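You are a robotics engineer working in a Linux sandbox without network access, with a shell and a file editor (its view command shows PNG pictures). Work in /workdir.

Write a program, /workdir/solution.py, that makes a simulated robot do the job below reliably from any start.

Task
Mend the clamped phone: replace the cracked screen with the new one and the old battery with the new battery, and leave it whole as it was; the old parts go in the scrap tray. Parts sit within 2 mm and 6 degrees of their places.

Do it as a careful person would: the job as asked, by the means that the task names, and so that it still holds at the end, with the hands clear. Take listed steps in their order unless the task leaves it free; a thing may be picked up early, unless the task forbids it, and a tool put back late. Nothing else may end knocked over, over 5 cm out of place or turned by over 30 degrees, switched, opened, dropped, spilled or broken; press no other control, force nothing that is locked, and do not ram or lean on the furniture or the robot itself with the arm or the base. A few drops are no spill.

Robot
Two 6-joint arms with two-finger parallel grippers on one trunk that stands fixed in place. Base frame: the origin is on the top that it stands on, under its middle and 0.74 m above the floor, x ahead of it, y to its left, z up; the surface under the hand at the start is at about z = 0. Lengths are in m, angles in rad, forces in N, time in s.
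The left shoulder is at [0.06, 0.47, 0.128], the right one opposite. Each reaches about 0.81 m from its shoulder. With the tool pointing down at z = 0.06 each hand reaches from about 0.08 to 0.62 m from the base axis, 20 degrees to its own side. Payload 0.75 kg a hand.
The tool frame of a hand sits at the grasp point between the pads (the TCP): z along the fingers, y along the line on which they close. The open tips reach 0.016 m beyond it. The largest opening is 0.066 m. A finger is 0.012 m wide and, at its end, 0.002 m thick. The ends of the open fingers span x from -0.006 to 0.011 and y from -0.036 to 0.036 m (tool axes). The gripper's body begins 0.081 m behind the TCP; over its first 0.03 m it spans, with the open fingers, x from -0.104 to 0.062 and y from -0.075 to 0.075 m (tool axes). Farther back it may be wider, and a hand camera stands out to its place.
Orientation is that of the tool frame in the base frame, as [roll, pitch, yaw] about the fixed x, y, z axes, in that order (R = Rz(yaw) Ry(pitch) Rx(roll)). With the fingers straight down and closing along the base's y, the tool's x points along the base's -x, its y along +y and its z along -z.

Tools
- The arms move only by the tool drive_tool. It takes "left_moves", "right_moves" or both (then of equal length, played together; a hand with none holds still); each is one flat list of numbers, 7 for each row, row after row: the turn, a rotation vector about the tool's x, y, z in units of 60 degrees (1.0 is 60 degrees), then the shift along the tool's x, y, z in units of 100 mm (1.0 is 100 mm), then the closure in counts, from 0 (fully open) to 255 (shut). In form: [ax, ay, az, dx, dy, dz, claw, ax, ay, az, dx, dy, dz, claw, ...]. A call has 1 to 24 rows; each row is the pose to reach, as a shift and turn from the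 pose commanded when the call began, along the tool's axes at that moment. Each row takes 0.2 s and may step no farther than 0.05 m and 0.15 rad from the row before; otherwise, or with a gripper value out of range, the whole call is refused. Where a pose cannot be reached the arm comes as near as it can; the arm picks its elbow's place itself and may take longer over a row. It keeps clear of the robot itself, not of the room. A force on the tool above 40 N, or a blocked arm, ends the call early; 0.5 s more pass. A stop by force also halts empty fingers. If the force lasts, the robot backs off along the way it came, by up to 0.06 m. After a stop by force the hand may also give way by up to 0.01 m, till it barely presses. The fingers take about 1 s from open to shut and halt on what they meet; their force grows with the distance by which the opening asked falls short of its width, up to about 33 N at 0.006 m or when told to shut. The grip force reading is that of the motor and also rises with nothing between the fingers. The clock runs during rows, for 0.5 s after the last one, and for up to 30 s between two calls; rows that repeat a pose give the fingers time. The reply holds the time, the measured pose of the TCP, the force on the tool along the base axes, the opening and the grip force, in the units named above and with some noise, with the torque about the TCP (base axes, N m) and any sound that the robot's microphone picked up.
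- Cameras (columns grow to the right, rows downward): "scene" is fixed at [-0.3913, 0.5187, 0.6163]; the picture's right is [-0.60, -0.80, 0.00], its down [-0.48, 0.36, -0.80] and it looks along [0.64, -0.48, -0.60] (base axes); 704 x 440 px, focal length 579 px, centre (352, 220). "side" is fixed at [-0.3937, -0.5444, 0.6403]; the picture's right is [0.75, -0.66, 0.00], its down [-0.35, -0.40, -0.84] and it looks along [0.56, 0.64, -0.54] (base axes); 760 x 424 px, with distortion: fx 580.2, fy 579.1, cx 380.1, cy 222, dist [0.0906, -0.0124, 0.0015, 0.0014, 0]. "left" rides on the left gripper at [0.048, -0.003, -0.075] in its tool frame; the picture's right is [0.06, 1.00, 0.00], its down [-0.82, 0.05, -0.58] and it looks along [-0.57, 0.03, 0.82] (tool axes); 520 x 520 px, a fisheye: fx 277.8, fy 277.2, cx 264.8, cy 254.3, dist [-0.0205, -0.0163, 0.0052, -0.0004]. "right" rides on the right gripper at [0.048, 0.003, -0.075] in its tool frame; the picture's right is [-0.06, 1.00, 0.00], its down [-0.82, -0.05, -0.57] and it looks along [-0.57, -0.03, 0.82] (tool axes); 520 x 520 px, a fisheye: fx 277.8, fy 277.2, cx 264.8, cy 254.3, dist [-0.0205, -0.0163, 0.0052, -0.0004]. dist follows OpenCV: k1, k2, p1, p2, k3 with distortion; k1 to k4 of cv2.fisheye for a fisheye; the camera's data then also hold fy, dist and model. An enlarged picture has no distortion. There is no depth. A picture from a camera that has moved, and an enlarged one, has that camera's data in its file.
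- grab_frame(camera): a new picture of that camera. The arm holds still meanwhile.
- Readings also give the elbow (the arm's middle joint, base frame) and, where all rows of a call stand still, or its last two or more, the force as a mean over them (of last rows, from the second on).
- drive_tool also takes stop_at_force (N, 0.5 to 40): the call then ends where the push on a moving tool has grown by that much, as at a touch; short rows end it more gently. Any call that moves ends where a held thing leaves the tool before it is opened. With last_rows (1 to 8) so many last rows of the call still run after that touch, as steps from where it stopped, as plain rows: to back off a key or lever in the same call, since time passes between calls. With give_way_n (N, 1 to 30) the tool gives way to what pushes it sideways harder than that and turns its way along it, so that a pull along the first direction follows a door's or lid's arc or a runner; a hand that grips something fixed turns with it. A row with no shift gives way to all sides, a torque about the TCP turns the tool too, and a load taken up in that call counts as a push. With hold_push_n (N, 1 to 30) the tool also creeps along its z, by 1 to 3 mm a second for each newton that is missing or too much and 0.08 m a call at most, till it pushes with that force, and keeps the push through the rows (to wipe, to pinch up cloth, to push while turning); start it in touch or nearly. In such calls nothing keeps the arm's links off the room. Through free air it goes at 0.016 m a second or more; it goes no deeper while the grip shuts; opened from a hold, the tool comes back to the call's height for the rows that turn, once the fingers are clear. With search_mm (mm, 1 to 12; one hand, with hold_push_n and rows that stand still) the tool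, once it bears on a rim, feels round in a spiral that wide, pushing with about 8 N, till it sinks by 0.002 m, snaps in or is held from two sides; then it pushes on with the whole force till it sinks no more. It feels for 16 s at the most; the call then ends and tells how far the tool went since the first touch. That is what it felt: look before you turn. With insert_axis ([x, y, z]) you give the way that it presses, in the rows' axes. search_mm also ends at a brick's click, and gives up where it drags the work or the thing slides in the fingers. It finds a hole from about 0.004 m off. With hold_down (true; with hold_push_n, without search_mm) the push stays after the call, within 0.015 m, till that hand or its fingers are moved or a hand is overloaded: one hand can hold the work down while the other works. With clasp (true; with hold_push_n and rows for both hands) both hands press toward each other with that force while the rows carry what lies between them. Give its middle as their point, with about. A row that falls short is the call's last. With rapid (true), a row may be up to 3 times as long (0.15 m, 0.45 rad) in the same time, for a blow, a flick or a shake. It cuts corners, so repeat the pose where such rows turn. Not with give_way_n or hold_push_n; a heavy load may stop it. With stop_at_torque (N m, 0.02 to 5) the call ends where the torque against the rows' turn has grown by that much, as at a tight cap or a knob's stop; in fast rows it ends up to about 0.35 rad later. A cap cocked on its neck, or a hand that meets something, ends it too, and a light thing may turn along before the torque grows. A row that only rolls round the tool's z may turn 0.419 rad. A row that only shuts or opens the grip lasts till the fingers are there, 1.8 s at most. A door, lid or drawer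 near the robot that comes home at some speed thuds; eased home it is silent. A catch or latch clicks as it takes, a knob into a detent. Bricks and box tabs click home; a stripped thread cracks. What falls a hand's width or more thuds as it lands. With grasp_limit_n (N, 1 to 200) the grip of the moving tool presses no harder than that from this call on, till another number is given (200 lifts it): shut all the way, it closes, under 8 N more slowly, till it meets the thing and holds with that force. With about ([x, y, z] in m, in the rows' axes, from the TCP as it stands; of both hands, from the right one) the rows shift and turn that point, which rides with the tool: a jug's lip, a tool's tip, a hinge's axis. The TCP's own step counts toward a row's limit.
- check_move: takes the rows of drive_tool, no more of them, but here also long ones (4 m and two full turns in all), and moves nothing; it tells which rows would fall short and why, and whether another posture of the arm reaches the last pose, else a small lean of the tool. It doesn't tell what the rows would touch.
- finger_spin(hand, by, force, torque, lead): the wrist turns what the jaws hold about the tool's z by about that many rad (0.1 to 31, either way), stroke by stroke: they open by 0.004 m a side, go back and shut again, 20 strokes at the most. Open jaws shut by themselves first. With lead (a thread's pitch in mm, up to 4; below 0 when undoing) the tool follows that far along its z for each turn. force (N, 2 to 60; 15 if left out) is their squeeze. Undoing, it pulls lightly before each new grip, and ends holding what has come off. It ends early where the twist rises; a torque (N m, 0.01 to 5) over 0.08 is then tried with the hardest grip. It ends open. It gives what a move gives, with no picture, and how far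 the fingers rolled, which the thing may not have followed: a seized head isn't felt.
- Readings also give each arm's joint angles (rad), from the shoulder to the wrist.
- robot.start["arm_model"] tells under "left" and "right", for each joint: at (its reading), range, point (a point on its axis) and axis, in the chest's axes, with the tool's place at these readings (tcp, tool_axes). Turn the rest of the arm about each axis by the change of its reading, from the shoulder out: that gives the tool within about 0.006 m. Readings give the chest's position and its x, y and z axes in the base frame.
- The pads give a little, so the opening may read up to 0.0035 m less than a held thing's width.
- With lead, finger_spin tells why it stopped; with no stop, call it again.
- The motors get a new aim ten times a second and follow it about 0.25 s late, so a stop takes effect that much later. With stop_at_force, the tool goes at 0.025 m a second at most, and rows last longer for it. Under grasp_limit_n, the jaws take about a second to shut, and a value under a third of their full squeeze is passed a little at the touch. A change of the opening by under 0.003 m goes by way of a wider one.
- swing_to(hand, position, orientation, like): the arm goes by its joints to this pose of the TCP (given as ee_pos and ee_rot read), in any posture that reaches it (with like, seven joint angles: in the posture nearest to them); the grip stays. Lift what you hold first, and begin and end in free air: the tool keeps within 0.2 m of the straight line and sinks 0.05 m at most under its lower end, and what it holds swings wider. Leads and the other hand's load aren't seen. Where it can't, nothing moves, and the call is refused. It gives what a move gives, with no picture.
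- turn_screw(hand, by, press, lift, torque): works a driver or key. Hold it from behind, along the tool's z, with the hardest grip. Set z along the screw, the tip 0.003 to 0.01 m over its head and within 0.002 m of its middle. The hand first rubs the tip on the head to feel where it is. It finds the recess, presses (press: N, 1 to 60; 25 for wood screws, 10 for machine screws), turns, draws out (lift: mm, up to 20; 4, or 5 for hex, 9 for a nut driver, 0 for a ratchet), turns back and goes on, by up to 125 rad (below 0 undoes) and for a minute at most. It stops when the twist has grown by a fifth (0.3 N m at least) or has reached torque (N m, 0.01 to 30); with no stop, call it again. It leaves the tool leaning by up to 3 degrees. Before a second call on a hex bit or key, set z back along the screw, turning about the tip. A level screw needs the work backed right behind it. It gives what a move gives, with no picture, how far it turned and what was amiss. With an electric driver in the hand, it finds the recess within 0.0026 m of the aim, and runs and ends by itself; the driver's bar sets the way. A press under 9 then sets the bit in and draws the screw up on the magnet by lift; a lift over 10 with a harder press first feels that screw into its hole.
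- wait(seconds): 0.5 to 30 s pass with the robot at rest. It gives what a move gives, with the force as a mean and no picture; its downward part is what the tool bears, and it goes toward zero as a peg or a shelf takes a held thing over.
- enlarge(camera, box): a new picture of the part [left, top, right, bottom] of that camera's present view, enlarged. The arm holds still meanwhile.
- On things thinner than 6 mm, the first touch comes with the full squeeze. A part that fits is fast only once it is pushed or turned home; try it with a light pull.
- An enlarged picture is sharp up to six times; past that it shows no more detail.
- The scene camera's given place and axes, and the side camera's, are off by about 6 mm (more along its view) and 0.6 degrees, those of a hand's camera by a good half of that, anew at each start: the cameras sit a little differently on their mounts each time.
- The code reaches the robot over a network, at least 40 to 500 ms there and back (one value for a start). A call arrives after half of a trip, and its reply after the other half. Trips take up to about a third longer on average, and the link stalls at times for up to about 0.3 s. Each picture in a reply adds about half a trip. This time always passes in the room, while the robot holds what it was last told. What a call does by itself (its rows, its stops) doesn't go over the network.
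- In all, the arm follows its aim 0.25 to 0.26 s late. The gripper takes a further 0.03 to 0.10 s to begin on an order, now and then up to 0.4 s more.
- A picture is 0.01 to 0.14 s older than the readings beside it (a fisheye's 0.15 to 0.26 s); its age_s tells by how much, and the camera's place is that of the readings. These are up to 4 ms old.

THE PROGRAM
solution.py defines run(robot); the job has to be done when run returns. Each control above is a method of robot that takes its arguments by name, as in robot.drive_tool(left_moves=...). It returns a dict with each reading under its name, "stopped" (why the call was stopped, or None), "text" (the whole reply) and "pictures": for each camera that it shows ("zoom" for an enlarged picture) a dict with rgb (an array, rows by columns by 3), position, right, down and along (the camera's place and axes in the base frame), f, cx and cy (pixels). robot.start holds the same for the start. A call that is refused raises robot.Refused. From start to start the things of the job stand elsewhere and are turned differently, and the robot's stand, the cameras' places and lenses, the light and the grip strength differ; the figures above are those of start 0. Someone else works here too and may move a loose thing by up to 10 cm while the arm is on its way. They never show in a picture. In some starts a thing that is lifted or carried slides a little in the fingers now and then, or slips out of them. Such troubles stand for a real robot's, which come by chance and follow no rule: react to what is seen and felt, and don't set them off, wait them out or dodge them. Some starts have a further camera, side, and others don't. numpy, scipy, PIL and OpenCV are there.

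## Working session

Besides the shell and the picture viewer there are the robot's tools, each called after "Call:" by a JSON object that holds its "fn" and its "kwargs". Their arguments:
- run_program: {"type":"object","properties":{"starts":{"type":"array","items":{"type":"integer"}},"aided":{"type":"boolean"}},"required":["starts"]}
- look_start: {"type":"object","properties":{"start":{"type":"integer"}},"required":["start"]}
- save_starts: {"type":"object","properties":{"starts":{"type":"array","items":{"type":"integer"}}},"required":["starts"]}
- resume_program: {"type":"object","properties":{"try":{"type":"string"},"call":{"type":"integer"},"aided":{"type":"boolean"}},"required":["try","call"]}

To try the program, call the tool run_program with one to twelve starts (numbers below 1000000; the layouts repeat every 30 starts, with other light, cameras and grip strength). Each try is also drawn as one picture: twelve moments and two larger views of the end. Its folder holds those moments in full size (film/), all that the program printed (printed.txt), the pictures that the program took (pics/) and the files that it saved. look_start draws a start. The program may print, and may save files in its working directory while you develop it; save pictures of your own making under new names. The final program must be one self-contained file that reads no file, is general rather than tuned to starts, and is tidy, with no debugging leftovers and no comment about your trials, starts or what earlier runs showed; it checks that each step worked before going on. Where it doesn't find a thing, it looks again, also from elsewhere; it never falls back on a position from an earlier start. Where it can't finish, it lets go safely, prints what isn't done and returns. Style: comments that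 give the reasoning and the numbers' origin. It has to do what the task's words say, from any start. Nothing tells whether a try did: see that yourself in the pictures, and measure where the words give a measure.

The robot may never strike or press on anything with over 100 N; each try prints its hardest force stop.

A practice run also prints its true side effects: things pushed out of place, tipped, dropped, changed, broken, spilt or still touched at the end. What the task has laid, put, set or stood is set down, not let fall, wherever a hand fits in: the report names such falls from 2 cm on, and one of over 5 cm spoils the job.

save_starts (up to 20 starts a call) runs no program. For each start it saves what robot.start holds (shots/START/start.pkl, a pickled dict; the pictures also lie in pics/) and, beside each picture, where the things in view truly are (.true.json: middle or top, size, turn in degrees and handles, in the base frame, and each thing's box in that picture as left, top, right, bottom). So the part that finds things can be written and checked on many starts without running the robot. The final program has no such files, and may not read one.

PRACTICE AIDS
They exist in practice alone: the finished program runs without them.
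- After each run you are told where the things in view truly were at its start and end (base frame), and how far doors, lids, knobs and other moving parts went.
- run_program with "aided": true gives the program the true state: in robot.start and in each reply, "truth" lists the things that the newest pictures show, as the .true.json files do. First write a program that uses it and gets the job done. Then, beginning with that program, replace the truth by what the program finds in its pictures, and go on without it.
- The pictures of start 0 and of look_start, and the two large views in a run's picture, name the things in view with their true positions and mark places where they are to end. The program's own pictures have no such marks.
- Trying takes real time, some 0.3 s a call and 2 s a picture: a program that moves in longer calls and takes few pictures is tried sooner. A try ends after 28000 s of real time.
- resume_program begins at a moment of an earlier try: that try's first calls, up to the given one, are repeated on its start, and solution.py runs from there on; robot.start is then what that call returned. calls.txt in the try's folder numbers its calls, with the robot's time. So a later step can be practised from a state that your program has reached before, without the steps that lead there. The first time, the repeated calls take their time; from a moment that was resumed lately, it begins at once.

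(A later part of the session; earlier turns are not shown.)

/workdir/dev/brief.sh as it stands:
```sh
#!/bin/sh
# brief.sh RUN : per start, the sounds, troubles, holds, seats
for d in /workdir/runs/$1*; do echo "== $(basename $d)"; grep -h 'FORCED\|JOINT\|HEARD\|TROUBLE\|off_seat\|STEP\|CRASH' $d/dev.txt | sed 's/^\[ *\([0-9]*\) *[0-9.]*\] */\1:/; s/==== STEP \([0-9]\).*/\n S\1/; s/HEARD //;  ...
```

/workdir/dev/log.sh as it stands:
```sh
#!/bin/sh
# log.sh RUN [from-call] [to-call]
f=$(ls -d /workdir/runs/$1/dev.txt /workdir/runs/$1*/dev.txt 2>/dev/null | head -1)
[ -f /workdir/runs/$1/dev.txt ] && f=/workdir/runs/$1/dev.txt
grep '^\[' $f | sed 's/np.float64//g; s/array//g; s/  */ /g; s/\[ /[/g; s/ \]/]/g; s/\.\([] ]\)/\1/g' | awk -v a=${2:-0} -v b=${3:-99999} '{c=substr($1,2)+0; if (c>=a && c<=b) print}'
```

Call:
{"fn": "run_program", "kwargs": {"starts": [40,41,44,57,34,35,37,38,43,46,55,59], "aided": true}}

```text
start 40: the program ran to its end; ended at 949 s after 569 calls; force stops 0; side effects: none; picture: runs/049_start40/film.png
truly, at the start (base frame, m): new battery middle [0.292, 0.239, 0.014], turned -94.0 degrees; new screen middle [0.18, 0.138, 0.01], turned 29.0 degrees; cracked screen middle [0.193, 0.01, 0.027], turned -90.0 degrees; scrap top [0.218, -0.235, 0.004], turned -90.0 degrees; leaflet middle [0.52, -0.01, 0.133], turned -89.0 degrees; parts board middle [0.333, 0.01, 0.006], turned -90.0 degrees; parts board middle [0.251, 0.243, 0.006], turned -94.0 degrees; scrap tray middle [0.218, -0.235, 0.012], turned -90.0 degrees; earpiece middle [0.225, 0.52, 0.007], turned -90.0 degrees; front shell middle [0.286, 0.565, 0.011], turned -90.0 degrees; key mat middle [0.161, 0.525, 0.015], turned -90.0 degrees
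truly, at the end (base frame, m): new battery middle [0.193, 0.006, 0.023], turned -90.0 degrees; new screen middle [0.193, 0.01, 0.027], turned -90.0 degrees; cracked screen middle [0.197, -0.234, 0.007], turned -90.0 degrees; old battery middle [0.252, -0.229, 0.006], turned -90.0 degrees; scrap top [0.218, -0.235, 0.004], turned -90.0 degrees; parts board middle [0.251, 0.243, 0.006], turned -94.0 degrees; scrap tray middle [0.218, -0.235, 0.012], turned -90.0 degrees; key mat middle [0.161, 0.525, 0.015], turned -90.0 degrees; front shell middle [0.286, 0.565, 0.011], turned -90.0 degrees; parts board middle [0.223, 0.565, 0.006], turned -90.0 degrees; display window middle [0.225, 0.605, 0.013], turned -90.0 degrees; small display middle [0.161, 0.61, 0.014], turned -90.0 degrees; parts board middle [0.333, 0.01, 0.006], turned -90.0 degrees; leaflet middle [0.52, -0.01, 0.133], turned -89.0 degrees
69 STOPPED stopped in row 10 (right hand): the held thing left the tool; the commanded pose is now the measured one
Trying again: the cracked screen has left the fingers.
The phone is mended.
569 END cpu 94

start 41: the program ran to its end; ended at 888 s after 516 calls; force stops 0; side effects: none; picture: runs/049_start41/film.png
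truly, at the start (base frame, m): new battery middle [0.314, 0.317, 0.014], turned -86.0 degrees; new screen middle [0.25, 0.408, 0.007], turned 10.0 degrees; cracked screen middle [0.193, 0.06, 0.027], turned -90.0 degrees; scrap top [0.218, -0.185, 0.004], turned -90.0 degrees; front shell middle [0.286, 0.615, 0.011], turned -90.0 degrees; earpiece middle [0.225, 0.57, 0.007], turned -90.0 degrees; parts board middle [0.272, 0.315, 0.006], turned -86.0 degrees; key mat middle [0.161, 0.575, 0.015], turned -90.0 degrees; parts board middle [0.223, 0.615, 0.006], turned -90.0 degrees; display window middle [0.225, 0.655, 0.013], turned -90.0 degrees; scrap tray middle [0.218, -0.185, 0.012], turned -90.0 degrees; small display middle [0.161, 0.66, 0.014], turned -90.0 degrees; leaflet middle [0.467, 0.82, 0.133], turned -90.0 degrees
truly, at the end (base frame, m): new battery middle [0.193, 0.055, 0.023], turned -90.0 degrees; new screen middle [0.193, 0.06, 0.027], turned -90.0 degrees; cracked screen middle [0.198, -0.184, 0.007], turned -91.0 degrees; old battery middle [0.255, -0.18, 0.006], turned -90.0 degrees; scrap top [0.218, -0.185, 0.004], turned -90.0 degrees; parts board middle [0.272, 0.315, 0.006], turned -86.0 degrees; scrap tray middle [0.218, -0.185, 0.012], turned -90.0 degrees; key mat middle [0.161, 0.575, 0.015], turned -90.0 degrees; front shell middle [0.286, 0.615, 0.011], turned -90.0 degrees; parts board middle [0.333, 0.06, 0.006], turned -90.0 degrees; parts board middle [0.223, 0.615, 0.006], turned -90.0 degrees; leaflet middle [0.516, 0.088, 0.133], turned -95.0 degrees; display window middle [0.225, 0.655, 0.013], turned -90.0 degrees; small display middle [0.161, 0.66, 0.014], turned -90.0 degrees
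Trying again: the bracket is not where it was.
The phone is mended.
516 END cpu 35

start 44: the program ran to its end; ended at 771 s after 489 calls; force stops 0; side effects: none; picture: runs/049_start44/film.png
truly, at the start (base frame, m): new battery middle [0.28, 0.205, 0.014], turned -74.0 degrees; new screen middle [0.226, -0.024, 0.007], turned 76.0 degrees; cracked screen middle [0.293, -0.04, 0.027], turned -90.0 degrees; scrap top [0.318, -0.285, 0.004], turned -90.0 degrees; parts board middle [0.433, -0.04, 0.006], turned -90.0 degrees; parts board middle [0.239, 0.195, 0.006], turned -74.0 degrees; scrap tray middle [0.318, -0.285, 0.012], turned -90.0 degrees; leaflet middle [0.612, -0.115, 0.133], turned -93.0 degrees
truly, at the end (base frame, m): new battery middle [0.293, -0.045, 0.023], turned -90.0 degrees; connector bracket middle [0.293, -0.005, 0.025], turned -90.0 degrees; coil plate middle [0.293, -0.051, 0.025], turned -90.0 degrees; new screen middle [0.293, -0.04, 0.027], turned -90.0 degrees; cracked screen middle [0.297, -0.286, 0.007], turned -90.0 degrees; old battery middle [0.353, -0.28, 0.006], turned -90.0 degrees; scrap top [0.318, -0.285, 0.004], turned -90.0 degrees; scrap tray middle [0.318, -0.285, 0.012], turned -90.0 degrees; key mat middle [0.261, 0.475, 0.015], turned -90.0 degrees; parts board middle [0.239, 0.195, 0.006], turned -74.0 degrees; parts board middle [0.323, 0.515, 0.006], turned -90.0 degrees; front shell middle [0.386, 0.515, 0.011], turned -90.0 degrees; display window middle [0.325, 0.555, 0.013], turned -90.0 degrees; small display middle [0.261, 0.56, 0.014], turned -90.0 degrees; parts board middle [0.433, -0.04, 0.006], turned -90.0 degrees; leaflet middle [0.612, -0.115, 0.133], turned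 -93.0 degrees
The phone is mended.
489 END cpu 39

start 57: the program ran to its end; ended at 659 s after 474 calls; force stops 0; side effects: none; picture: runs/049_start57/film.png
truly, at the start (base frame, m): new battery middle [0.189, 0.256, 0.014], turned -82.0 degrees; new screen middle [0.131, -0.009, 0.006], turned -82.0 degrees; cracked screen middle [0.193, 0.06, 0.027], turned -90.0 degrees; scrap top [0.218, -0.185, 0.004], turned -90.0 degrees; parts board middle [0.333, 0.06, 0.006], turned -90.0 degrees; leaflet middle [0.522, 0.116, 0.133], turned -89.0 degrees; scrap tray middle [0.218, -0.185, 0.012], turned -90.0 degrees; parts board middle [0.147, 0.252, 0.006], turned -82.0 degrees
truly, at the end (base frame, m): new battery middle [0.193, 0.056, 0.023], turned -90.0 degrees; connector bracket middle [0.193, 0.095, 0.025], turned -90.0 degrees; coil plate middle [0.193, 0.049, 0.025], turned -90.0 degrees; new screen middle [0.193, 0.06, 0.027], turned -90.0 degrees; cracked screen middle [0.197, -0.185, 0.007], turned -90.0 degrees; old battery middle [0.254, -0.18, 0.006], turned -90.0 degrees; scrap top [0.218, -0.185, 0.004], turned -90.0 degrees; scrap tray middle [0.218, -0.185, 0.012], turned -90.0 degrees; parts board middle [0.147, 0.252, 0.006], turned -82.0 degrees; key mat middle [0.161, 0.575, 0.015], turned -90.0 degrees; front shell middle [0.286, 0.615, 0.011], turned -90.0 degrees; leaflet middle [0.522, 0.116, 0.133], turned -89.0 degrees; parts board middle [0.333, 0.06, 0.006], turned -90.0 degrees; parts board middle [0.223, 0.615, 0.006], turned -90.0 degrees; display window middle [0.225, 0.655, 0.013], turned -90.0 degrees; small display middle [0.161, 0.66, 0.014], turned -90.0 degrees
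The phone is mended.
474 END cpu 39

start 34: the program ran to its end; ended at 970 s after 639 calls; force stops 0; side effects: none; picture: runs/049_start34/film.png
truly, at the start (base frame, m): new battery middle [0.347, 0.314, 0.014], turned -101.0 degrees; new screen middle [0.202, 0.262, 0.006], turned 168.0 degrees; cracked screen middle [0.293, 0.06, 0.027], turned -90.0 degrees; scrap top [0.318, -0.185, 0.004], turned -90.0 degrees; parts board middle [0.307, 0.323, 0.006], turned -101.0 degrees; scrap tray middle [0.318, -0.185, 0.012], turned -90.0 degrees; parts board middle [0.433, 0.06, 0.006], turned -90.0 degrees; leaflet middle [0.608, 0.116, 0.133], turned -91.0 degrees; earpiece middle [0.325, 0.57, 0.007], turned -90.0 degrees; key mat middle [0.261, 0.575, 0.015], turned -90.0 degrees; front shell middle [0.386, 0.615, 0.011], turned -90.0 degrees; parts board middle [0.323, 0.615, 0.006], turned -90.0 degrees; display window middle [0.325, 0.655, 0.013], turned -90.0 degrees; small display middle [0.261, 0.66, 0.014], turned -90.0 degrees
truly, at the end (base frame, m): new battery middle [0.293, 0.056, 0.023], turned -90.0 degrees; new screen middle [0.293, 0.06, 0.027], turned -90.0 degrees; cracked screen middle [0.3, -0.188, 0.007], turned -91.0 degrees; old battery middle [0.355, -0.182, 0.006], turned -90.0 degrees; scrap top [0.318, -0.185, 0.004], turned -90.0 degrees; parts board middle [0.307, 0.323, 0.006], turned -101.0 degrees; scrap tray middle [0.318, -0.185, 0.012], turned -90.0 degrees; key mat middle [0.261, 0.575, 0.015], turned -90.0 degrees; parts board middle [0.323, 0.615, 0.006], turned -90.0 degrees; front shell middle [0.386, 0.615, 0.011], turned -90.0 degrees; parts board middle [0.433, 0.06, 0.006],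 turned -90.0 degrees; display window middle [0.325, 0.655, 0.013], turned -90.0 degrees; leaflet middle [0.608, 0.116, 0.133], turned -91.0 degrees
Trying again: the scrap tray is not where it was.
198 STOPPED stopped in row 4 (left hand): the held thing left the tool; the commanded pose is now the measured one
Trying again: the coil plate has left the fingers.
554 STOPPED stopped in row 8 (left hand): the held thing left the tool; the commanded pose is now the measured one
Trying again: the new screen has left the fingers.
The phone is mended.
639 END cpu 60

start 35: the program ran to its end; ended at 589 s after 456 calls; force stops 0; side effects: none; picture: runs/049_start35/film.png
truly, at the start (base frame, m): new battery middle [0.258, 0.192, 0.014], turned -90.0 degrees; new screen middle [0.101, 0.057, 0.005], turned -99.0 degrees; cracked screen middle [0.293, -0.04, 0.027], turned -90.0 degrees; scrap top [0.318, -0.285, 0.004], turned -90.0 degrees; parts board middle [0.216, 0.194, 0.006], turned -90.0 degrees; scrap tray middle [0.318, -0.285, 0.012], turned -90.0 degrees; parts board middle [0.433, -0.04, 0.006], turned -90.0 degrees; leaflet middle [0.625, -0.039, 0.133], turned -87.0 degrees; earpiece middle [0.325, 0.47, 0.007], turned -90.0 degrees; key mat middle [0.261, 0.475, 0.015], turned -90.0 degrees
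truly, at the end (base frame, m): new battery middle [0.293, -0.044, 0.023], turned -90.0 degrees; new screen middle [0.293, -0.04, 0.027], turned -90.0 degrees; cracked screen middle [0.296, -0.285, 0.007], turned -90.0 degrees; old battery middle [0.352, -0.28, 0.006], turned -90.0 degrees; scrap top [0.318, -0.285, 0.004], turned -90.0 degrees; scrap tray middle [0.318, -0.285, 0.012], turned -90.0 degrees; key mat middle [0.261, 0.475, 0.015], turned -90.0 degrees; parts board middle [0.216, 0.194, 0.006], turned -90.0 degrees; parts board middle [0.323, 0.515, 0.006], turned -90.0 degrees; front shell middle [0.386, 0.515, 0.011], turned -90.0 degrees; display window middle [0.325, 0.555, 0.013], turned -90.0 degrees; small display middle [0.261, 0.56, 0.014], turned -90.0 degrees; parts board middle [0.433, -0.04, 0.006], turned -90.0 degrees; back shell middle [0.293, 0.72, 0.018], turned -90.0 degrees
The phone is mended.
456 END cpu 39

start 37: the program ran to its end; ended at 916 s after 517 calls; force stops 0; side effects: none; picture: runs/049_start37/film.png
truly, at the start (base frame, m): new battery middle [0.227, 0.228, 0.014], turned -126.0 degrees; new screen middle [0.392, 0.195, 0.005], turned 96.0 degrees; cracked screen middle [0.243, 0.01, 0.027], turned -90.0 degrees; scrap top [0.268, -0.235, 0.004], turned -90.0 degrees; parts board middle [0.381, 0.011, 0.006], turned -89.0 degrees; leaflet middle [0.565, -0.014, 0.133], turned -93.0 degrees; parts board middle [0.194, 0.254, 0.006], turned -126.0 degrees; scrap tray middle [0.268, -0.235, 0.012], turned -90.0 degrees; earpiece middle [0.275, 0.52, 0.007], turned -90.0 degrees; key mat middle [0.211, 0.525, 0.015], turned -90.0 degrees; front shell middle [0.336, 0.565, 0.011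], turned -90.0 degrees; parts board middle [0.273, 0.565, 0.006], turned -90.0 degrees
truly, at the end (base frame, m): new battery middle [0.243, 0.006, 0.023], turned -90.0 degrees; new screen middle [0.243, 0.01, 0.027], turned -90.0 degrees; cracked screen middle [0.247, -0.233, 0.007], turned -90.0 degrees; old battery middle [0.303, -0.228, 0.006], turned -90.0 degrees; scrap top [0.268, -0.235, 0.004], turned -90.0 degrees; scrap tray middle [0.268, -0.235, 0.012], turned -90.0 degrees; parts board middle [0.194, 0.254, 0.006], turned -126.0 degrees; key mat middle [0.211, 0.525, 0.015], turned -90.0 degrees; front shell middle [0.336, 0.565, 0.011], turned -90.0 degrees; parts board middle [0.273, 0.565, 0.006], turned -90.0 degrees; display window middle [0.275, 0.605, 0.013], turned -90.0 degrees; small display middle [0.211, 0.61, 0.014], turned -90.0 degrees; parts board middle [0.381, 0.011, 0.006], turned -89.0 degrees; leaflet middle [0.565, -0.014, 0.133], turned -93.0 degrees
The phone is mended.
517 END cpu 34

start 38: the program ran to its end; ended at 1042 s after 628 calls; force stops 0; side effects: none; picture: runs/049_start38/film.png
truly, at the start (base frame, m): new battery middle [0.342, 0.246, 0.014], turned -81.0 degrees; new screen middle [0.314, 0.14, 0.009], turned 13.0 degrees; cracked screen middle [0.293, 0.01, 0.027], turned -90.0 degrees; scrap top [0.318, -0.235, 0.004], turned -90.0 degrees; parts board middle [0.3, 0.24, 0.006], turned -81.0 degrees; scrap tray middle [0.318, -0.235, 0.012], turned -90.0 degrees; parts board middle [0.433, 0.01, 0.006], turned -90.0 degrees; leaflet middle [0.603, 0.002, 0.133], turned -88.0 degrees; earpiece middle [0.325, 0.52, 0.007], turned -90.0 degrees; key mat middle [0.261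, 0.525, 0.015], turned -90.0 degrees; front shell middle [0.386, 0.565, 0.011], turned -90.0 degrees; parts board middle [0.323, 0.565, 0.006], turned -90.0 degrees
truly, at the end (base frame, m): new battery middle [0.293, 0.006, 0.023], turned -90.0 degrees; new screen middle [0.293, 0.01, 0.027], turned -90.0 degrees; cracked screen middle [0.3, -0.235, 0.007], turned -90.0 degrees; old battery middle [0.356, -0.23, 0.006], turned -90.0 degrees; scrap top [0.318, -0.235, 0.004], turned -90.0 degrees; scrap tray middle [0.318, -0.235, 0.012], turned -90.0 degrees; parts board middle [0.3, 0.24, 0.006], turned -81.0 degrees; key mat middle [0.261, 0.525, 0.015], turned -90.0 degrees; parts board middle [0.323, 0.565, 0.006], turned -90.0 degrees; front shell middle [0.386, 0.565, 0.011], turned -90.0 degrees; display window middle [0.325, 0.605, 0.013], turned -90.0 degrees; small display middle [0.261, 0.61, 0.014], turned -90.0 degrees; parts board middle [0.433, 0.01, 0.006], turned -90.0 degrees
74 STOPPED stopped in row 13 (right hand): the held thing left the tool; the commanded pose is now the measured one
Trying again: the cracked screen has left the fingers.
Trying again: the cracked screen is not where it was.
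Trying again: the cracked screen is not where it was.
537 STOPPED stopped in row 4 (left hand): the held thing left the tool; the commanded pose is now the measured one
Trying again: the new screen has left the fingers.
The phone is mended.
628 END cpu 64

start 43: the program ran to its end; ended at 596 s after 445 calls; force stops 0; side effects: none; picture: runs/049_start43/film.png
truly, at the start (base frame, m): new battery middle [0.311, 0.278, 0.014], turned -81.0 degrees; new screen middle [0.164, 0.285, 0.006], turned -80.0 degrees; cracked screen middle [0.293, 0.06, 0.027], turned -90.0 degrees; scrap top [0.318, -0.185, 0.004], turned -90.0 degrees; scrap tray middle [0.318, -0.185, 0.012], turned -90.0 degrees; parts board middle [0.433, 0.06, 0.006], turned -90.0 degrees; parts board middle [0.269, 0.272, 0.006], turned -81.0 degrees; leaflet middle [0.617, 0.164, 0.133], turned -92.0 degrees; key mat middle [0.261, 0.575, 0.015], turned -90.0 degrees; earpiece middle [0.325, 0.57, 0.007], turned -90.0 degrees
truly, at the end (base frame, m): new battery middle [0.293, 0.055, 0.023], turned -90.0 degrees; new screen middle [0.293, 0.06, 0.027], turned -90.0 degrees; cracked screen middle [0.298, -0.182, 0.007], turned -90.0 degrees; old battery middle [0.354, -0.177, 0.006], turned -90.0 degrees; scrap top [0.318, -0.185, 0.004], turned -90.0 degrees; parts board middle [0.269, 0.272, 0.006], turned -81.0 degrees; scrap tray middle [0.318, -0.185, 0.012], turned -90.0 degrees; key mat middle [0.261, 0.575, 0.015], turned -90.0 degrees; earpiece middle [0.325, 0.57, 0.007], turned -90.0 degrees; parts board middle [0.323, 0.615, 0.006], turned -90.0 degrees; front shell middle [0.386, 0.615, 0.011], turned -90.0 degrees; display window middle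 [0.325, 0.655, 0.013], turned -90.0 degrees; small display middle [0.261, 0.66, 0.014], turned -90.0 degrees; parts board middle [0.433, 0.06, 0.006], turned -90.0 degrees; leaflet middle [0.617, 0.164, 0.133], turned -92.0 degrees
The phone is mended.
445 END cpu 35

start 46: the program ran to its end; ended at 791 s after 555 calls; force stops 0; side effects: none; picture: runs/049_start46/film.png
truly, at the start (base frame, m): new battery middle [0.313, 0.303, 0.014], turned -87.0 degrees; new screen middle [0.45, 0.292, 0.003], turned -72.0 degrees; cracked screen middle [0.293, 0.06, 0.027], turned -90.0 degrees; scrap top [0.318, -0.185, 0.004], turned -90.0 degrees; scrap tray middle [0.318, -0.185, 0.012], turned -90.0 degrees; parts board middle [0.433, 0.06, 0.006], turned -90.0 degrees; parts board middle [0.271, 0.302, 0.006], turned -87.0 degrees; leaflet middle [0.623, 0.091, 0.133], turned -91.0 degrees
truly, at the end (base frame, m): new battery middle [0.293, 0.056, 0.023], turned -90.0 degrees; new screen middle [0.293, 0.06, 0.027], turned -90.0 degrees; cracked screen middle [0.296, -0.18, 0.007], turned -90.0 degrees; old battery middle [0.354, -0.176, 0.006], turned -90.0 degrees; scrap top [0.318, -0.185, 0.004], turned -90.0 degrees; parts board middle [0.271, 0.302, 0.006], turned -87.0 degrees; scrap tray middle [0.318, -0.185, 0.012], turned -90.0 degrees; key mat middle [0.261, 0.575, 0.015], turned -90.0 degrees; parts board middle [0.323, 0.615, 0.006], turned -90.0 degrees; front shell middle [0.386, 0.615, 0.011], turned -90.0 degrees; display window middle [0.325, 0.655, 0.013], turned -90.0 degrees; small display middle [0.261, 0.66, 0.014], turned -90.0 degrees; parts board middle [0.433, 0.06, 0.006], turned -90.0 degrees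; leaflet middle [0.623, 0.091, 0.133], turned -91.0 degrees
Trying again: the new screen is not where it was.
The phone is mended.
555 END cpu 40

start 55: the program ran to its end; ended at 741 s after 448 calls; force stops 0; side effects: none; picture: runs/049_start55/film.png
truly, at the start (base frame, m): new battery middle [0.408, 0.235, 0.014], turned -102.0 degrees; new screen middle [0.469, 0.167, 0.008], turned -97.0 degrees; cracked screen middle [0.293, 0.01, 0.027], turned -90.0 degrees; scrap top [0.318, -0.235, 0.004], turned -90.0 degrees; scrap tray middle [0.318, -0.235, 0.012], turned -90.0 degrees; parts board middle [0.367, 0.245, 0.006], turned -102.0 degrees; parts board middle [0.429, 0.003, 0.006], turned -102.0 degrees; leaflet middle [0.628, -0.017, 0.133], turned -91.0 degrees; earpiece middle [0.325, 0.52, 0.007], turned -90.0 degrees; key mat middle [0.261, 0.525, 0.015], turned -90.0 degrees
truly, at the end (base frame, m): new battery middle [0.293, 0.006, 0.023], turned -90.0 degrees; new screen middle [0.293, 0.01, 0.027], turned -90.0 degrees; cracked screen middle [0.299, -0.235, 0.007], turned -90.0 degrees; old battery middle [0.355, -0.229, 0.006], turned -90.0 degrees; scrap top [0.318, -0.235, 0.004], turned -90.0 degrees; scrap tray middle [0.318, -0.235, 0.012], turned -90.0 degrees; parts board middle [0.367, 0.245, 0.006], turned -102.0 degrees; key mat middle [0.261, 0.525, 0.015], turned -90.0 degrees; parts board middle [0.323, 0.565, 0.006], turned -90.0 degrees; front shell middle [0.386, 0.565, 0.011], turned -90.0 degrees; display window middle [0.325, 0.605, 0.013], turned -90.0 degrees; small display middle [0.261, 0.61, 0.014], turned -90.0 degrees; parts board middle [0.429, 0.003, 0.006], turned -102.0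 degrees
The phone is mended.
448 END cpu 36

start 59: the program ran to its end; ended at 714 s after 474 calls; force stops 0; side effects: none; picture: runs/049_start59/film.png
truly, at the start (base frame, m): new battery middle [0.415, 0.212, 0.014], turned -106.0 degrees; new screen middle [0.125, 0.03, 0.003], turned -121.0 degrees; cracked screen middle [0.293, -0.04, 0.027], turned -90.0 degrees; scrap top [0.318, -0.285, 0.004], turned -90.0 degrees; parts board middle [0.375, 0.224, 0.006], turned -106.0 degrees; scrap tray middle [0.318, -0.285, 0.012], turned -90.0 degrees; parts board middle [0.433, -0.04, 0.006], turned -90.0 degrees; leaflet middle [0.622, -0.015, 0.133], turned -87.0 degrees; earpiece middle [0.325, 0.47, 0.007], turned -90.0 degrees; key mat middle [0.261, 0.475, 0.015], turned -90.0 degrees; front shell middle [0.386, 0.515, 0.011], turned -90.0 degrees
truly, at the end (base frame, m): new battery middle [0.293, -0.045, 0.023], turned -90.0 degrees; new screen middle [0.293, -0.04, 0.027], turned -90.0 degrees; cracked screen middle [0.298, -0.282, 0.007], turned -90.0 degrees; old battery middle [0.354, -0.276, 0.006], turned -90.0 degrees; scrap top [0.318, -0.285, 0.004], turned -90.0 degrees; scrap tray middle [0.318, -0.285, 0.012], turned -90.0 degrees; parts board middle [0.375, 0.224, 0.006], turned -106.0 degrees; parts board middle [0.323, 0.515, 0.006], turned -90.0 degrees; front shell middle [0.386, 0.515, 0.011], turned -90.0 degrees; parts board middle [0.433, -0.04, 0.006], turned -90.0 degrees; back shell middle [0.293, 0.72, 0.018], turned -90.0 degrees
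The phone is mended.
474 END cpu 39
```

```bash
cd /workdir; dev/brief.sh 049
```

```text
== 049_start34
 | S0  | S1 61:pop 67:!! the scrap tray is not where it was  | S1 87:JOINT  scrap tray     1.00 (array([ 327.8, -171.8,   29.4]), np.float64(179.7), np.float64(0.4)) [[0.318, -0.185, 0.012], -90.0, 0] 98:JOINT  cracked screen 0.89 (array([290.2,  68. ,  30.9]), np.float64(-0.2), np.float64(1.0)) [[0.293, 0.06, 0.028], -90.0, 0]  | S2  | S3 188:pop 199:!! the coil plate has left the fingers  | S3 217:JOINT  coil plate     1.00 (array([182.5, 159.1,   5. ]), np.float64(-0.1), np.float64(0.3)) [[0.185, 0.15, 0.002], -90.0, 0]  | S4 286:pop  | S5  | S6 350:o265.01 417:o0.86  | S7 459:snap 461:pop 468:snap 473:o0.22  | S8 519:snap 526:o0.24  | S9 555:!! the new screen has left the fingers  | S9 571:JOINT  new screen     0.92 (array([225.4, 174.2,  14.1]), np.float64(-99.9), np.float64(8.2)) [[0.228, 0.165, 0.015], 171.0, 11] 618:snap 624:o0.59  | S1 
== 049_start35
 | S0  | S1 67:pop  | S2  | S3 121:pop  | S4 166:pop  | S5  | S6 221:o240.80 281:o0.37  | S7 328:snap 334:o0.27  | S8 373:snap 379:o0.29  | S9 439:snap 444:o0.36  | S1 
== 049_start37
 | S0  | S1 69:pop  | S2  | S3 129:pop  | S4 178:pop  | S5  | S6 239:o243.28 304:o0.69  | S7 367:snap 373:o0.33  | S8 435:snap 440:o0.34  | S9 495:snap 501:o0.53  | S1 
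== 049_start38
 | S0  | S1 70:pop 75:!! the cracked screen has left the fingers  | S1 91:JOINT  cracked screen 0.87 (array([ 296.6, -157.9,   28.1]), np.float64(-178.7), np.float64(13.7)) [[0.289, -0.163, 0.023], -88.0, 14] 98:!! the cracked screen is not where it was  | S1 118:JOINT  cracked screen 0.66 (array([ 293.9, -158.6,   30.5]), np.float64(0.8), np.float64(17.7)) [[0.289, -0.163, 0.023], -88.0, 14] 125:!! the cracked screen is not where it was  | S1 143:JOINT  cracked screen 0.84 (array([ 287.1, -156.3,   25.4]), np.float64(-179.0), np.float64(12.4)) [[0.289, -0.163, 0.023], -88.0, 14]  | S2  | S3 222:pop  | S4 270:pop  | S5  | S6 331:o247.34 397:o0.87  | S7 442:snap 447:o0.23  | S8 498:snap 504:o0.22  | S9 538:!! the new screen has left the fingers  | S9 557:JOINT  new screen     0.98 (array([276. ,  15.8,  30.5]), np.float64(-2.2), np.float64(4.5)) [[0.277, 0.01, 0.028], -91.0, 4] 611:snap 616:o0.34  | S1 
== 049_start40
 | S0  | S1 65:pop 70:!! the cracked screen has left the fingers  | S1 87:JOINT  cracked screen 0.49 (array([194.3, -82.4,  26.6]), np.float64(175.9), np.float64(13.2)) [[0.187, -0.078, 0.023], -86.0, 16] 127:JOINT  cracked screen 0.83 (array([182.7, -79.7,  24.8]), np.float64(1.2), np.float64(14.5)) [[0.187, -0.078, 0.023], -86.0, 16]  | S2  | S3 205:pop  | S4 251:pop  | S5  | S6 321:o254.12 382:o0.37  | S7 429:snap 435:o0.25  | S8 489:snap 496:o0.31  | S9 550:snap 557:o0.41  | S1 
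== 049_start41
 | S0  | S1 73:pop  | S2  | S3 138:pop  | S4 183:pop  | S5  | S6 247:o285.11 312:o0.81  | S7 317:!! the bracket is not where it was  | S7 332:JOINT  bracket        1.00 (array([151.4, 294.9,   0.5]), np.float64(123.0), np.float64(1.8)) [[0.153, 0.289, 0.002], -146.0, 0] 389:snap 396:o0.25  | S8 437:snap 444:o0.21  | S9 498:snap 504:o0.40  | S1 
== 049_start43
 | S0  | S1 53:pop  | S2  | S3 106:pop  | S4 158:pop  | S5  | S6 226:o225.65 281:o0.52  | S7 333:snap 339:o0.22  | S8 376:snap 383:o0.15  | S9 426:snap 431:o0.42  | S1 
== 049_start44
 | S0  | S1 67:pop  | S2  | S3 123:pop  | S4 167:pop  | S5  | S6 232:o258.46 291:o0.45  | S7 344:snap 350:o0.32  | S8 394:snap 399:o0.26  | S9 470:snap 477:o0.41  | S1 
== 049_start46
 | S0  | S1 79:pop  | S2  | S3 137:pop  | S4 186:pop  | S5  | S6 277:o248.14 355:o0.66  | S7 405:snap 410:o0.33  | S8 459:snap 465:o0.16  | S9 470:!! the new screen is not where it was  | S9 489:JOINT  new screen     1.00 (array([449. , 287.1,   8.6]), np.float64(17.3), np.float64(1.0)) [[0.45, 0.292, 0.003], -72.0, 0] 537:snap 543:o0.35  | S1 
== 049_start55
 | S0  | S1 66:pop  | S2  | S3 115:pop  | S4 160:pop  | S5  | S6 223:o256.82 283:o0.63  | S7 335:snap 341:o0.14  | S8 384:snap 390:o0.15  | S9 429:snap 435:o0.51  | S1 
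== 049_start57
 | S0  | S1 69:pop  | S2  | S3 122:pop  | S4 167:pop  | S5  | S6 229:o202.32 290:o0.56  | S7 332:snap 337:o0.14  | S8 377:snap 383:o0.28  | S9 449:o1.80 456:snap 462:o0.28  | S1 
== 049_start59
 | S0  | S1 58:pop  | S2  | S3 109:pop  | S4 164:pop  | S5  | S6 228:o291.11 289:o0.80  | S7 348:snap 353:o0.36  | S8 393:snap 400:o0.34  | S9 456:snap 461:o0.41  | S1 
```

View /workdir/runs/049_start38/film.png

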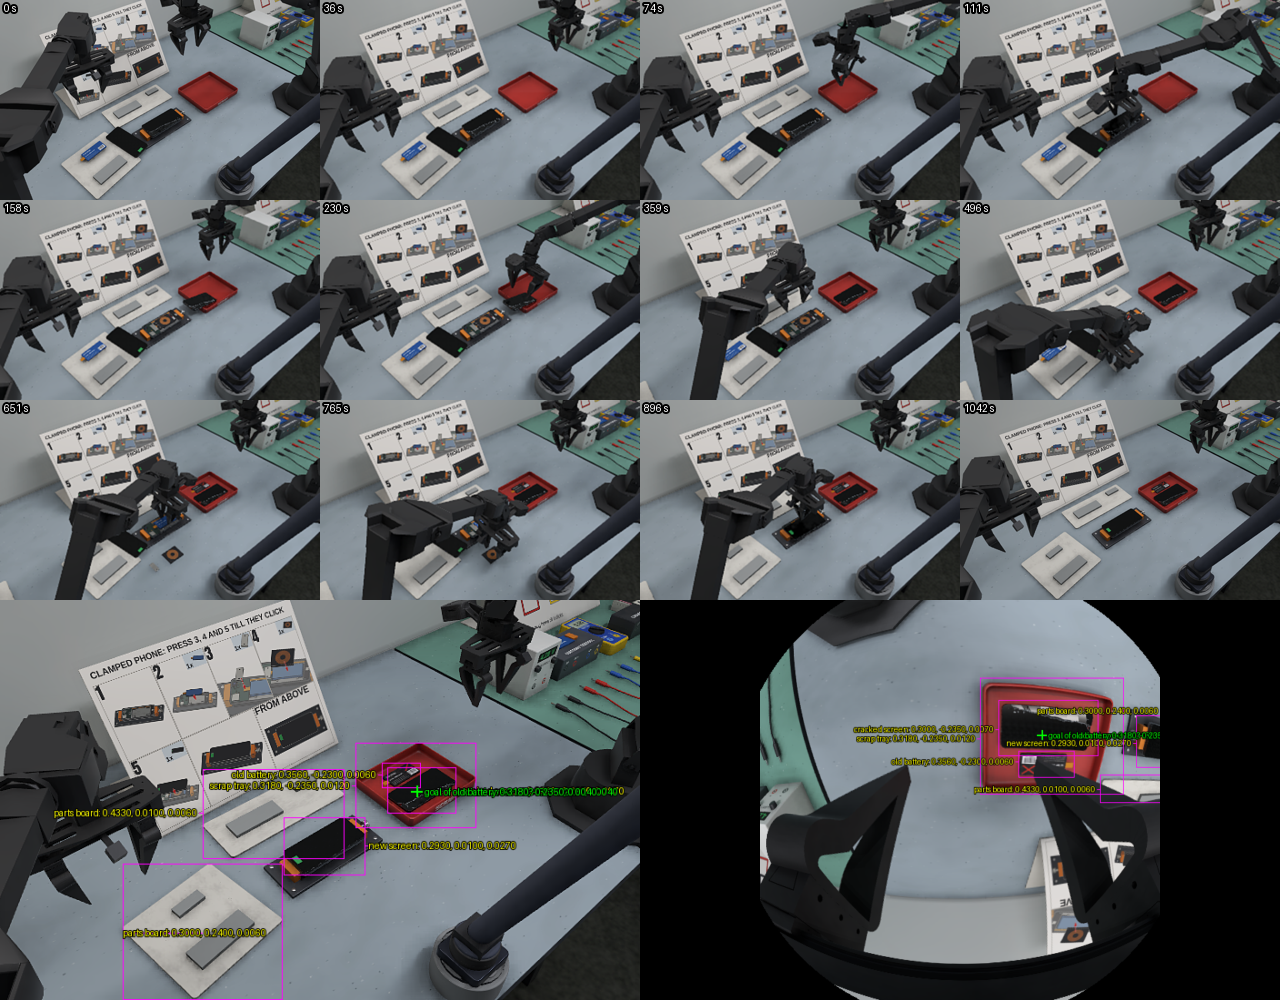

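```bash
cd /workdir; dev/log.sh 049_start34 0 100 | grep -v 'errors' | cut -c1-220 | grep -v 'settle\|touch\|open' | head -90; ls runs/049_start34/o*
```

```text
[0 0.0] ==== STEP 0 find the phone, the tray and the spares
[5 4.3] fingers right True [47.9 4.7 -94.4]
[8 7.3] fingers left True [37.4 -0.6 -87.8]
[9 10.2] glide left [280 340 180] j6 0.53 [0.25 -1.3 0.19] [0 0.2 0.1]
[10 12.6] glide right [280 -90 200] j6 1.04 [1.53 1.65 0.39] [-0.2 0.1 -0.1]
[13 15.1] search clamp 1.00 (([286.2, 52 , -1.1]), (179.2), (2.3)) None
[14 19.7] glide right [280 -340 180] j6 0.53 [-1.66 1 0.72] [0 -0.2 0.1]
[15 23.9] glide left [352 77 130] j6 0.92 [0.04 1.83 -2] [-0.1 -0 0.2]
[17 25.1] search clamp 1.00 (([280.4, 60 , 8]), (3.8), (4.6)) None
[18 28.2] glide left [275 30 130] j6 1.10 [-0.23 1.39 -0.31] [-0.1 0.1 0.1]
[20 29.5] search clamp 0.81 (([277.3, 68.4, 1.2]), (3.9), (4.9)) None
[21 35.2] glide left [280 340 180] j6 0.55 [-0.11 -1.01 0.5] [-0.1 0.2 -0]
[22 40.0] glide right [288 4 130] j6 1.12 [1.28 -0.33 -0.79] [-0.1 -0.1 -0.1]
[24 41.3] search clamp 0.92 (([290.2, 51.8, -0.3]), (179.2), (2.1)) None
[25 44.6] glide right [280 -90 200] j6 1.02 [0.99 0 -0.35] [0.1 0.1 0]
[27 45.9] follow clamp 1.00 moved [2.62 1.8 3] [0.1 0 0] 
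[27 45.9] search scrap tray 1.00 (([313.8, -176.8, 22.6]), (179.9), (0.5)) [0.318, -0.185, 0.012]
[28 50.5] glide right [280 -340 180] j6 0.50 [0.08 0.28 0.32] [-0.1 -0.1 -0.2]
[29 53.5] glide left [300 210 200] j6 0.85 [1.15 -0.62 1.31] [0 0.2 -0.1]
[31 54.7] follow clamp 0.99 moved [-1.76 0.16 -2.66] [0.7 0.1 0.2] 
[31 54.7] search new battery 1.00 (([342.7, 312.4, 15.9]), (-11.7), (0.9)) [0.347, 0.314, 0.014]
[32 58.0] glide left [300 210 200] j6 0.86 [1.34 0.54 0.58] [0.1 -0.1 0.1]
[34 59.3] follow clamp 1.00 moved [0.29 0.05 -0.04] [-0 -0 0.1] 
[34 59.3] search new screen 0.90 (([200 , 270.1, 5.5]), (-102.3), (1.5)) [0.202, 0.262, 0.006]
[34 59.3] ==== STEP 1 scrap the cracked screen
[34 59.3] grasp cracked screen right square at [0 -18] width 59.6 rise 0.0 depth 4.2
[35 64.7] glide left [280 340 180] j6 0.58 [0.77 -1.01 0.04] [-0.1 0.2 -0.1]
[36 68.3] glide right [285 -147 117] j6 0.50 [0.34 -0.59 -1.75] [-0.1 -0.1 0.1]
[37 71.8] glide right [288 -149 117] j6 -0.43 [0.3 1.16 0.39] [-0.1 0.1 -0]
[38 75.4] glide right [290 50 54] j6 -0.43 [-0.84 1.58 -0.07] [-0.1 0.1 -0.1]
[42 77.8] follow clamp 1.00 moved [-3.32 -2.12 -2.66] [0.3 0.4 -0.1] 
[42 77.8] grasp cracked screen right square at [0 -18] width 59.6 rise 0.0 depth 4.2
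[43 81.7] glide right [290 50 37] j6 -0.43 [-0.66 0.67 0.22] [0 -0 -0.1]
[46 82.9] follow clamp 1.00 moved [0.83 1.56 0.08] [0 0.1 0] 
[51 88.4] follow clamp 1.00 moved [-0.12 -0.15 0.1] [-0 -0 0] 
[59 98.2] follow clamp 1.00 moved [0.24 0.27 -0.02] [-0 0 -0] 
[61 103.8] HEARD pop
[61 103.8] glide right [290 51 45] j6 -0.43 [-0.53 -0.08 -0.28] [0.1 -0.1 0]
[64 105.1] follow clamp 1.00 moved [-0.45 -0.49 0.18] [0 -0 -0] 
[64 105.1] follow cracked screen 0.92 moved [0.1 0.06 0.55] [-0 0.4 0.1] in clamp [0.58 1.01 49.99] [0 0.4 0]
[64 105.1] hold [0.1 -0.39 4.9] [-0.2 0.4 0.1]
[65 110.5] glide right [293 -249 43] j6 -0.83 [-0.41 -0.32 0.86] [-0.2 0.1 0]
[67 111.7] follow scrap tray 0.28 moved [-0.41 3.97 -6.57] [0.9 0.1 -0] in clamp [25.04 -248.76 15.96] [0.3 -0.6 -179.9]
[67 111.7] !!!! TROUBLE the scrap tray is not where it was
[69 117.5] glide right [290 51 42] j6 -0.43 [0.12 0.89 -0.33] [-0.1 -0.1 -0.2]
[70 119.4] glide right [290 51 27] j6 -0.43 [-0.38 -0.17 0.64] [0 -0.1 -0.2]
[72 122.9] glide right [290 51 50] j6 -0.43 [-0.67 -0.02 1.57] [0.1 -0.1 -0]
[75 126.1] ==== STEP 1 scrap the cracked screen
[76 128.9] glide right [316 -63 79] j6 -0.43 [-1.8 0.11 1.41] [0.1 -0 -0.1]
[77 133.1] glide right [313 -59 79] j6 0.77 [0.12 0.47 -0.58] [-0.1 -0.1 -0.1]
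[78 135.9] glide right [344 -177 110] j6 0.77 [0.06 0.39 -0.54] [0 -0.1 -0.1]
[81 139.7] glide right [314 -127 140] j6 0.90 [0.81 -0.2 1.37] [0.1 0.2 0.1]
[85 145.2] glide right [374 -227 140] j6 0.63 [0.73 -0.1 0.79] [0.1 0.1 0]
[87 146.4] search scrap tray 1.00 (([327.7, -170.5, 29.2]), (179.8), (0.2)) [0.318, -0.185, 0.012]
[87 146.4] JOINT scrap tray 1.00 (([327.8, -171.8, 29.4]), (179.7), (0.4)) [[0.318, -0.185, 0.012], -90.0, 0]
[88 150.0] glide right [280 -340 180] j6 0.50 [-0.18 -0.18 0.54] [0.1 0.2 -0]
[89 154.5] glide left [270 39 110] j6 1.15 [0.35 0.06 -0.13] [-0.2 0.2 -0.1]
[92 157.0] follow clamp 1.00 moved [3.8 0.7 1.91] [-0.5 0.1 -0.1] 
[93 159.7] glide left [320 69 110] j6 1.02 [-1.34 -1.17 -0.82] [0.3 -0.1 -0.2]
[95 160.9] follow clamp 1.00 moved [-0.67 -1.05 0.08] [-0.1 0 0.1] 
[96 163.7] glide left [290 119 140] j6 1.01 [-0.24 -0.18 0.17] [-0.1 -0.1 -0]
[98 164.9] follow clamp 1.00 moved [-0.78 1.55 -1.65] [0.2 -0.2 -0] 
[98 164.9] search cracked screen 0.49 (([385.1, 126.5, 9]), (3.3), (2.9)) [0.293, 0.06, 0.028]
[98 164.9] search cracked screen 0.24 (([299.2, 31.4, 28.5]), (84.0), (7.2)) [0.293, 0.06, 0.028]
[98 164.9] search cracked screen 0.51 (([332.5, 53.3, 27.3]), (1.4), (2.0)) [0.293, 0.06, 0.028]
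[98 164.9] search cracked screen 0.53 (([418.5, 127 , 10.9]), (2.2), (2.8)) [0.293, 0.06, 0.028]
[98 164.9] search cracked screen 0.38 (([291 , -15.3, 36.5]), (179.5), (4.9)) [0.293, 0.06, 0.028]
[98 164.9] search cracked screen 0.98 (([290 , 67.9, 30.7]), (-0.2), (0.2)) [0.293, 0.06, 0.028]
[98 164.9] JOINT cracked screen 0.89 (([290.2, 68 , 30.9]), (-0.2), (1.0)) [[0.293, 0.06, 0.028], -90.0, 0]
[98 164.9] grasp cracked screen right square at [0 -18] width 59.6 rise 0.0 depth 4.2
[99 179.6] glide left [280 340 180] j6 0.56 [-0.13 -0.02 -0.49] [-0.1 -0.2 0.2]
[100 183.2] glide right [286 -147 118] j6 0.50 [-0.48 -0.23 0.56] [-0 0.1 0.1]
runs/049_start34/o0067_scrap_tray.jpg
runs/049_start34/o0098_cracked_screen.jpg
runs/049_start34/o0142_cracked_screen.jpg
runs/049_start34/o0607_clamp.jpg
runs/049_start34/o0610_clamp.jpg
runs/049_start34/o0615_clamp.jpg
```

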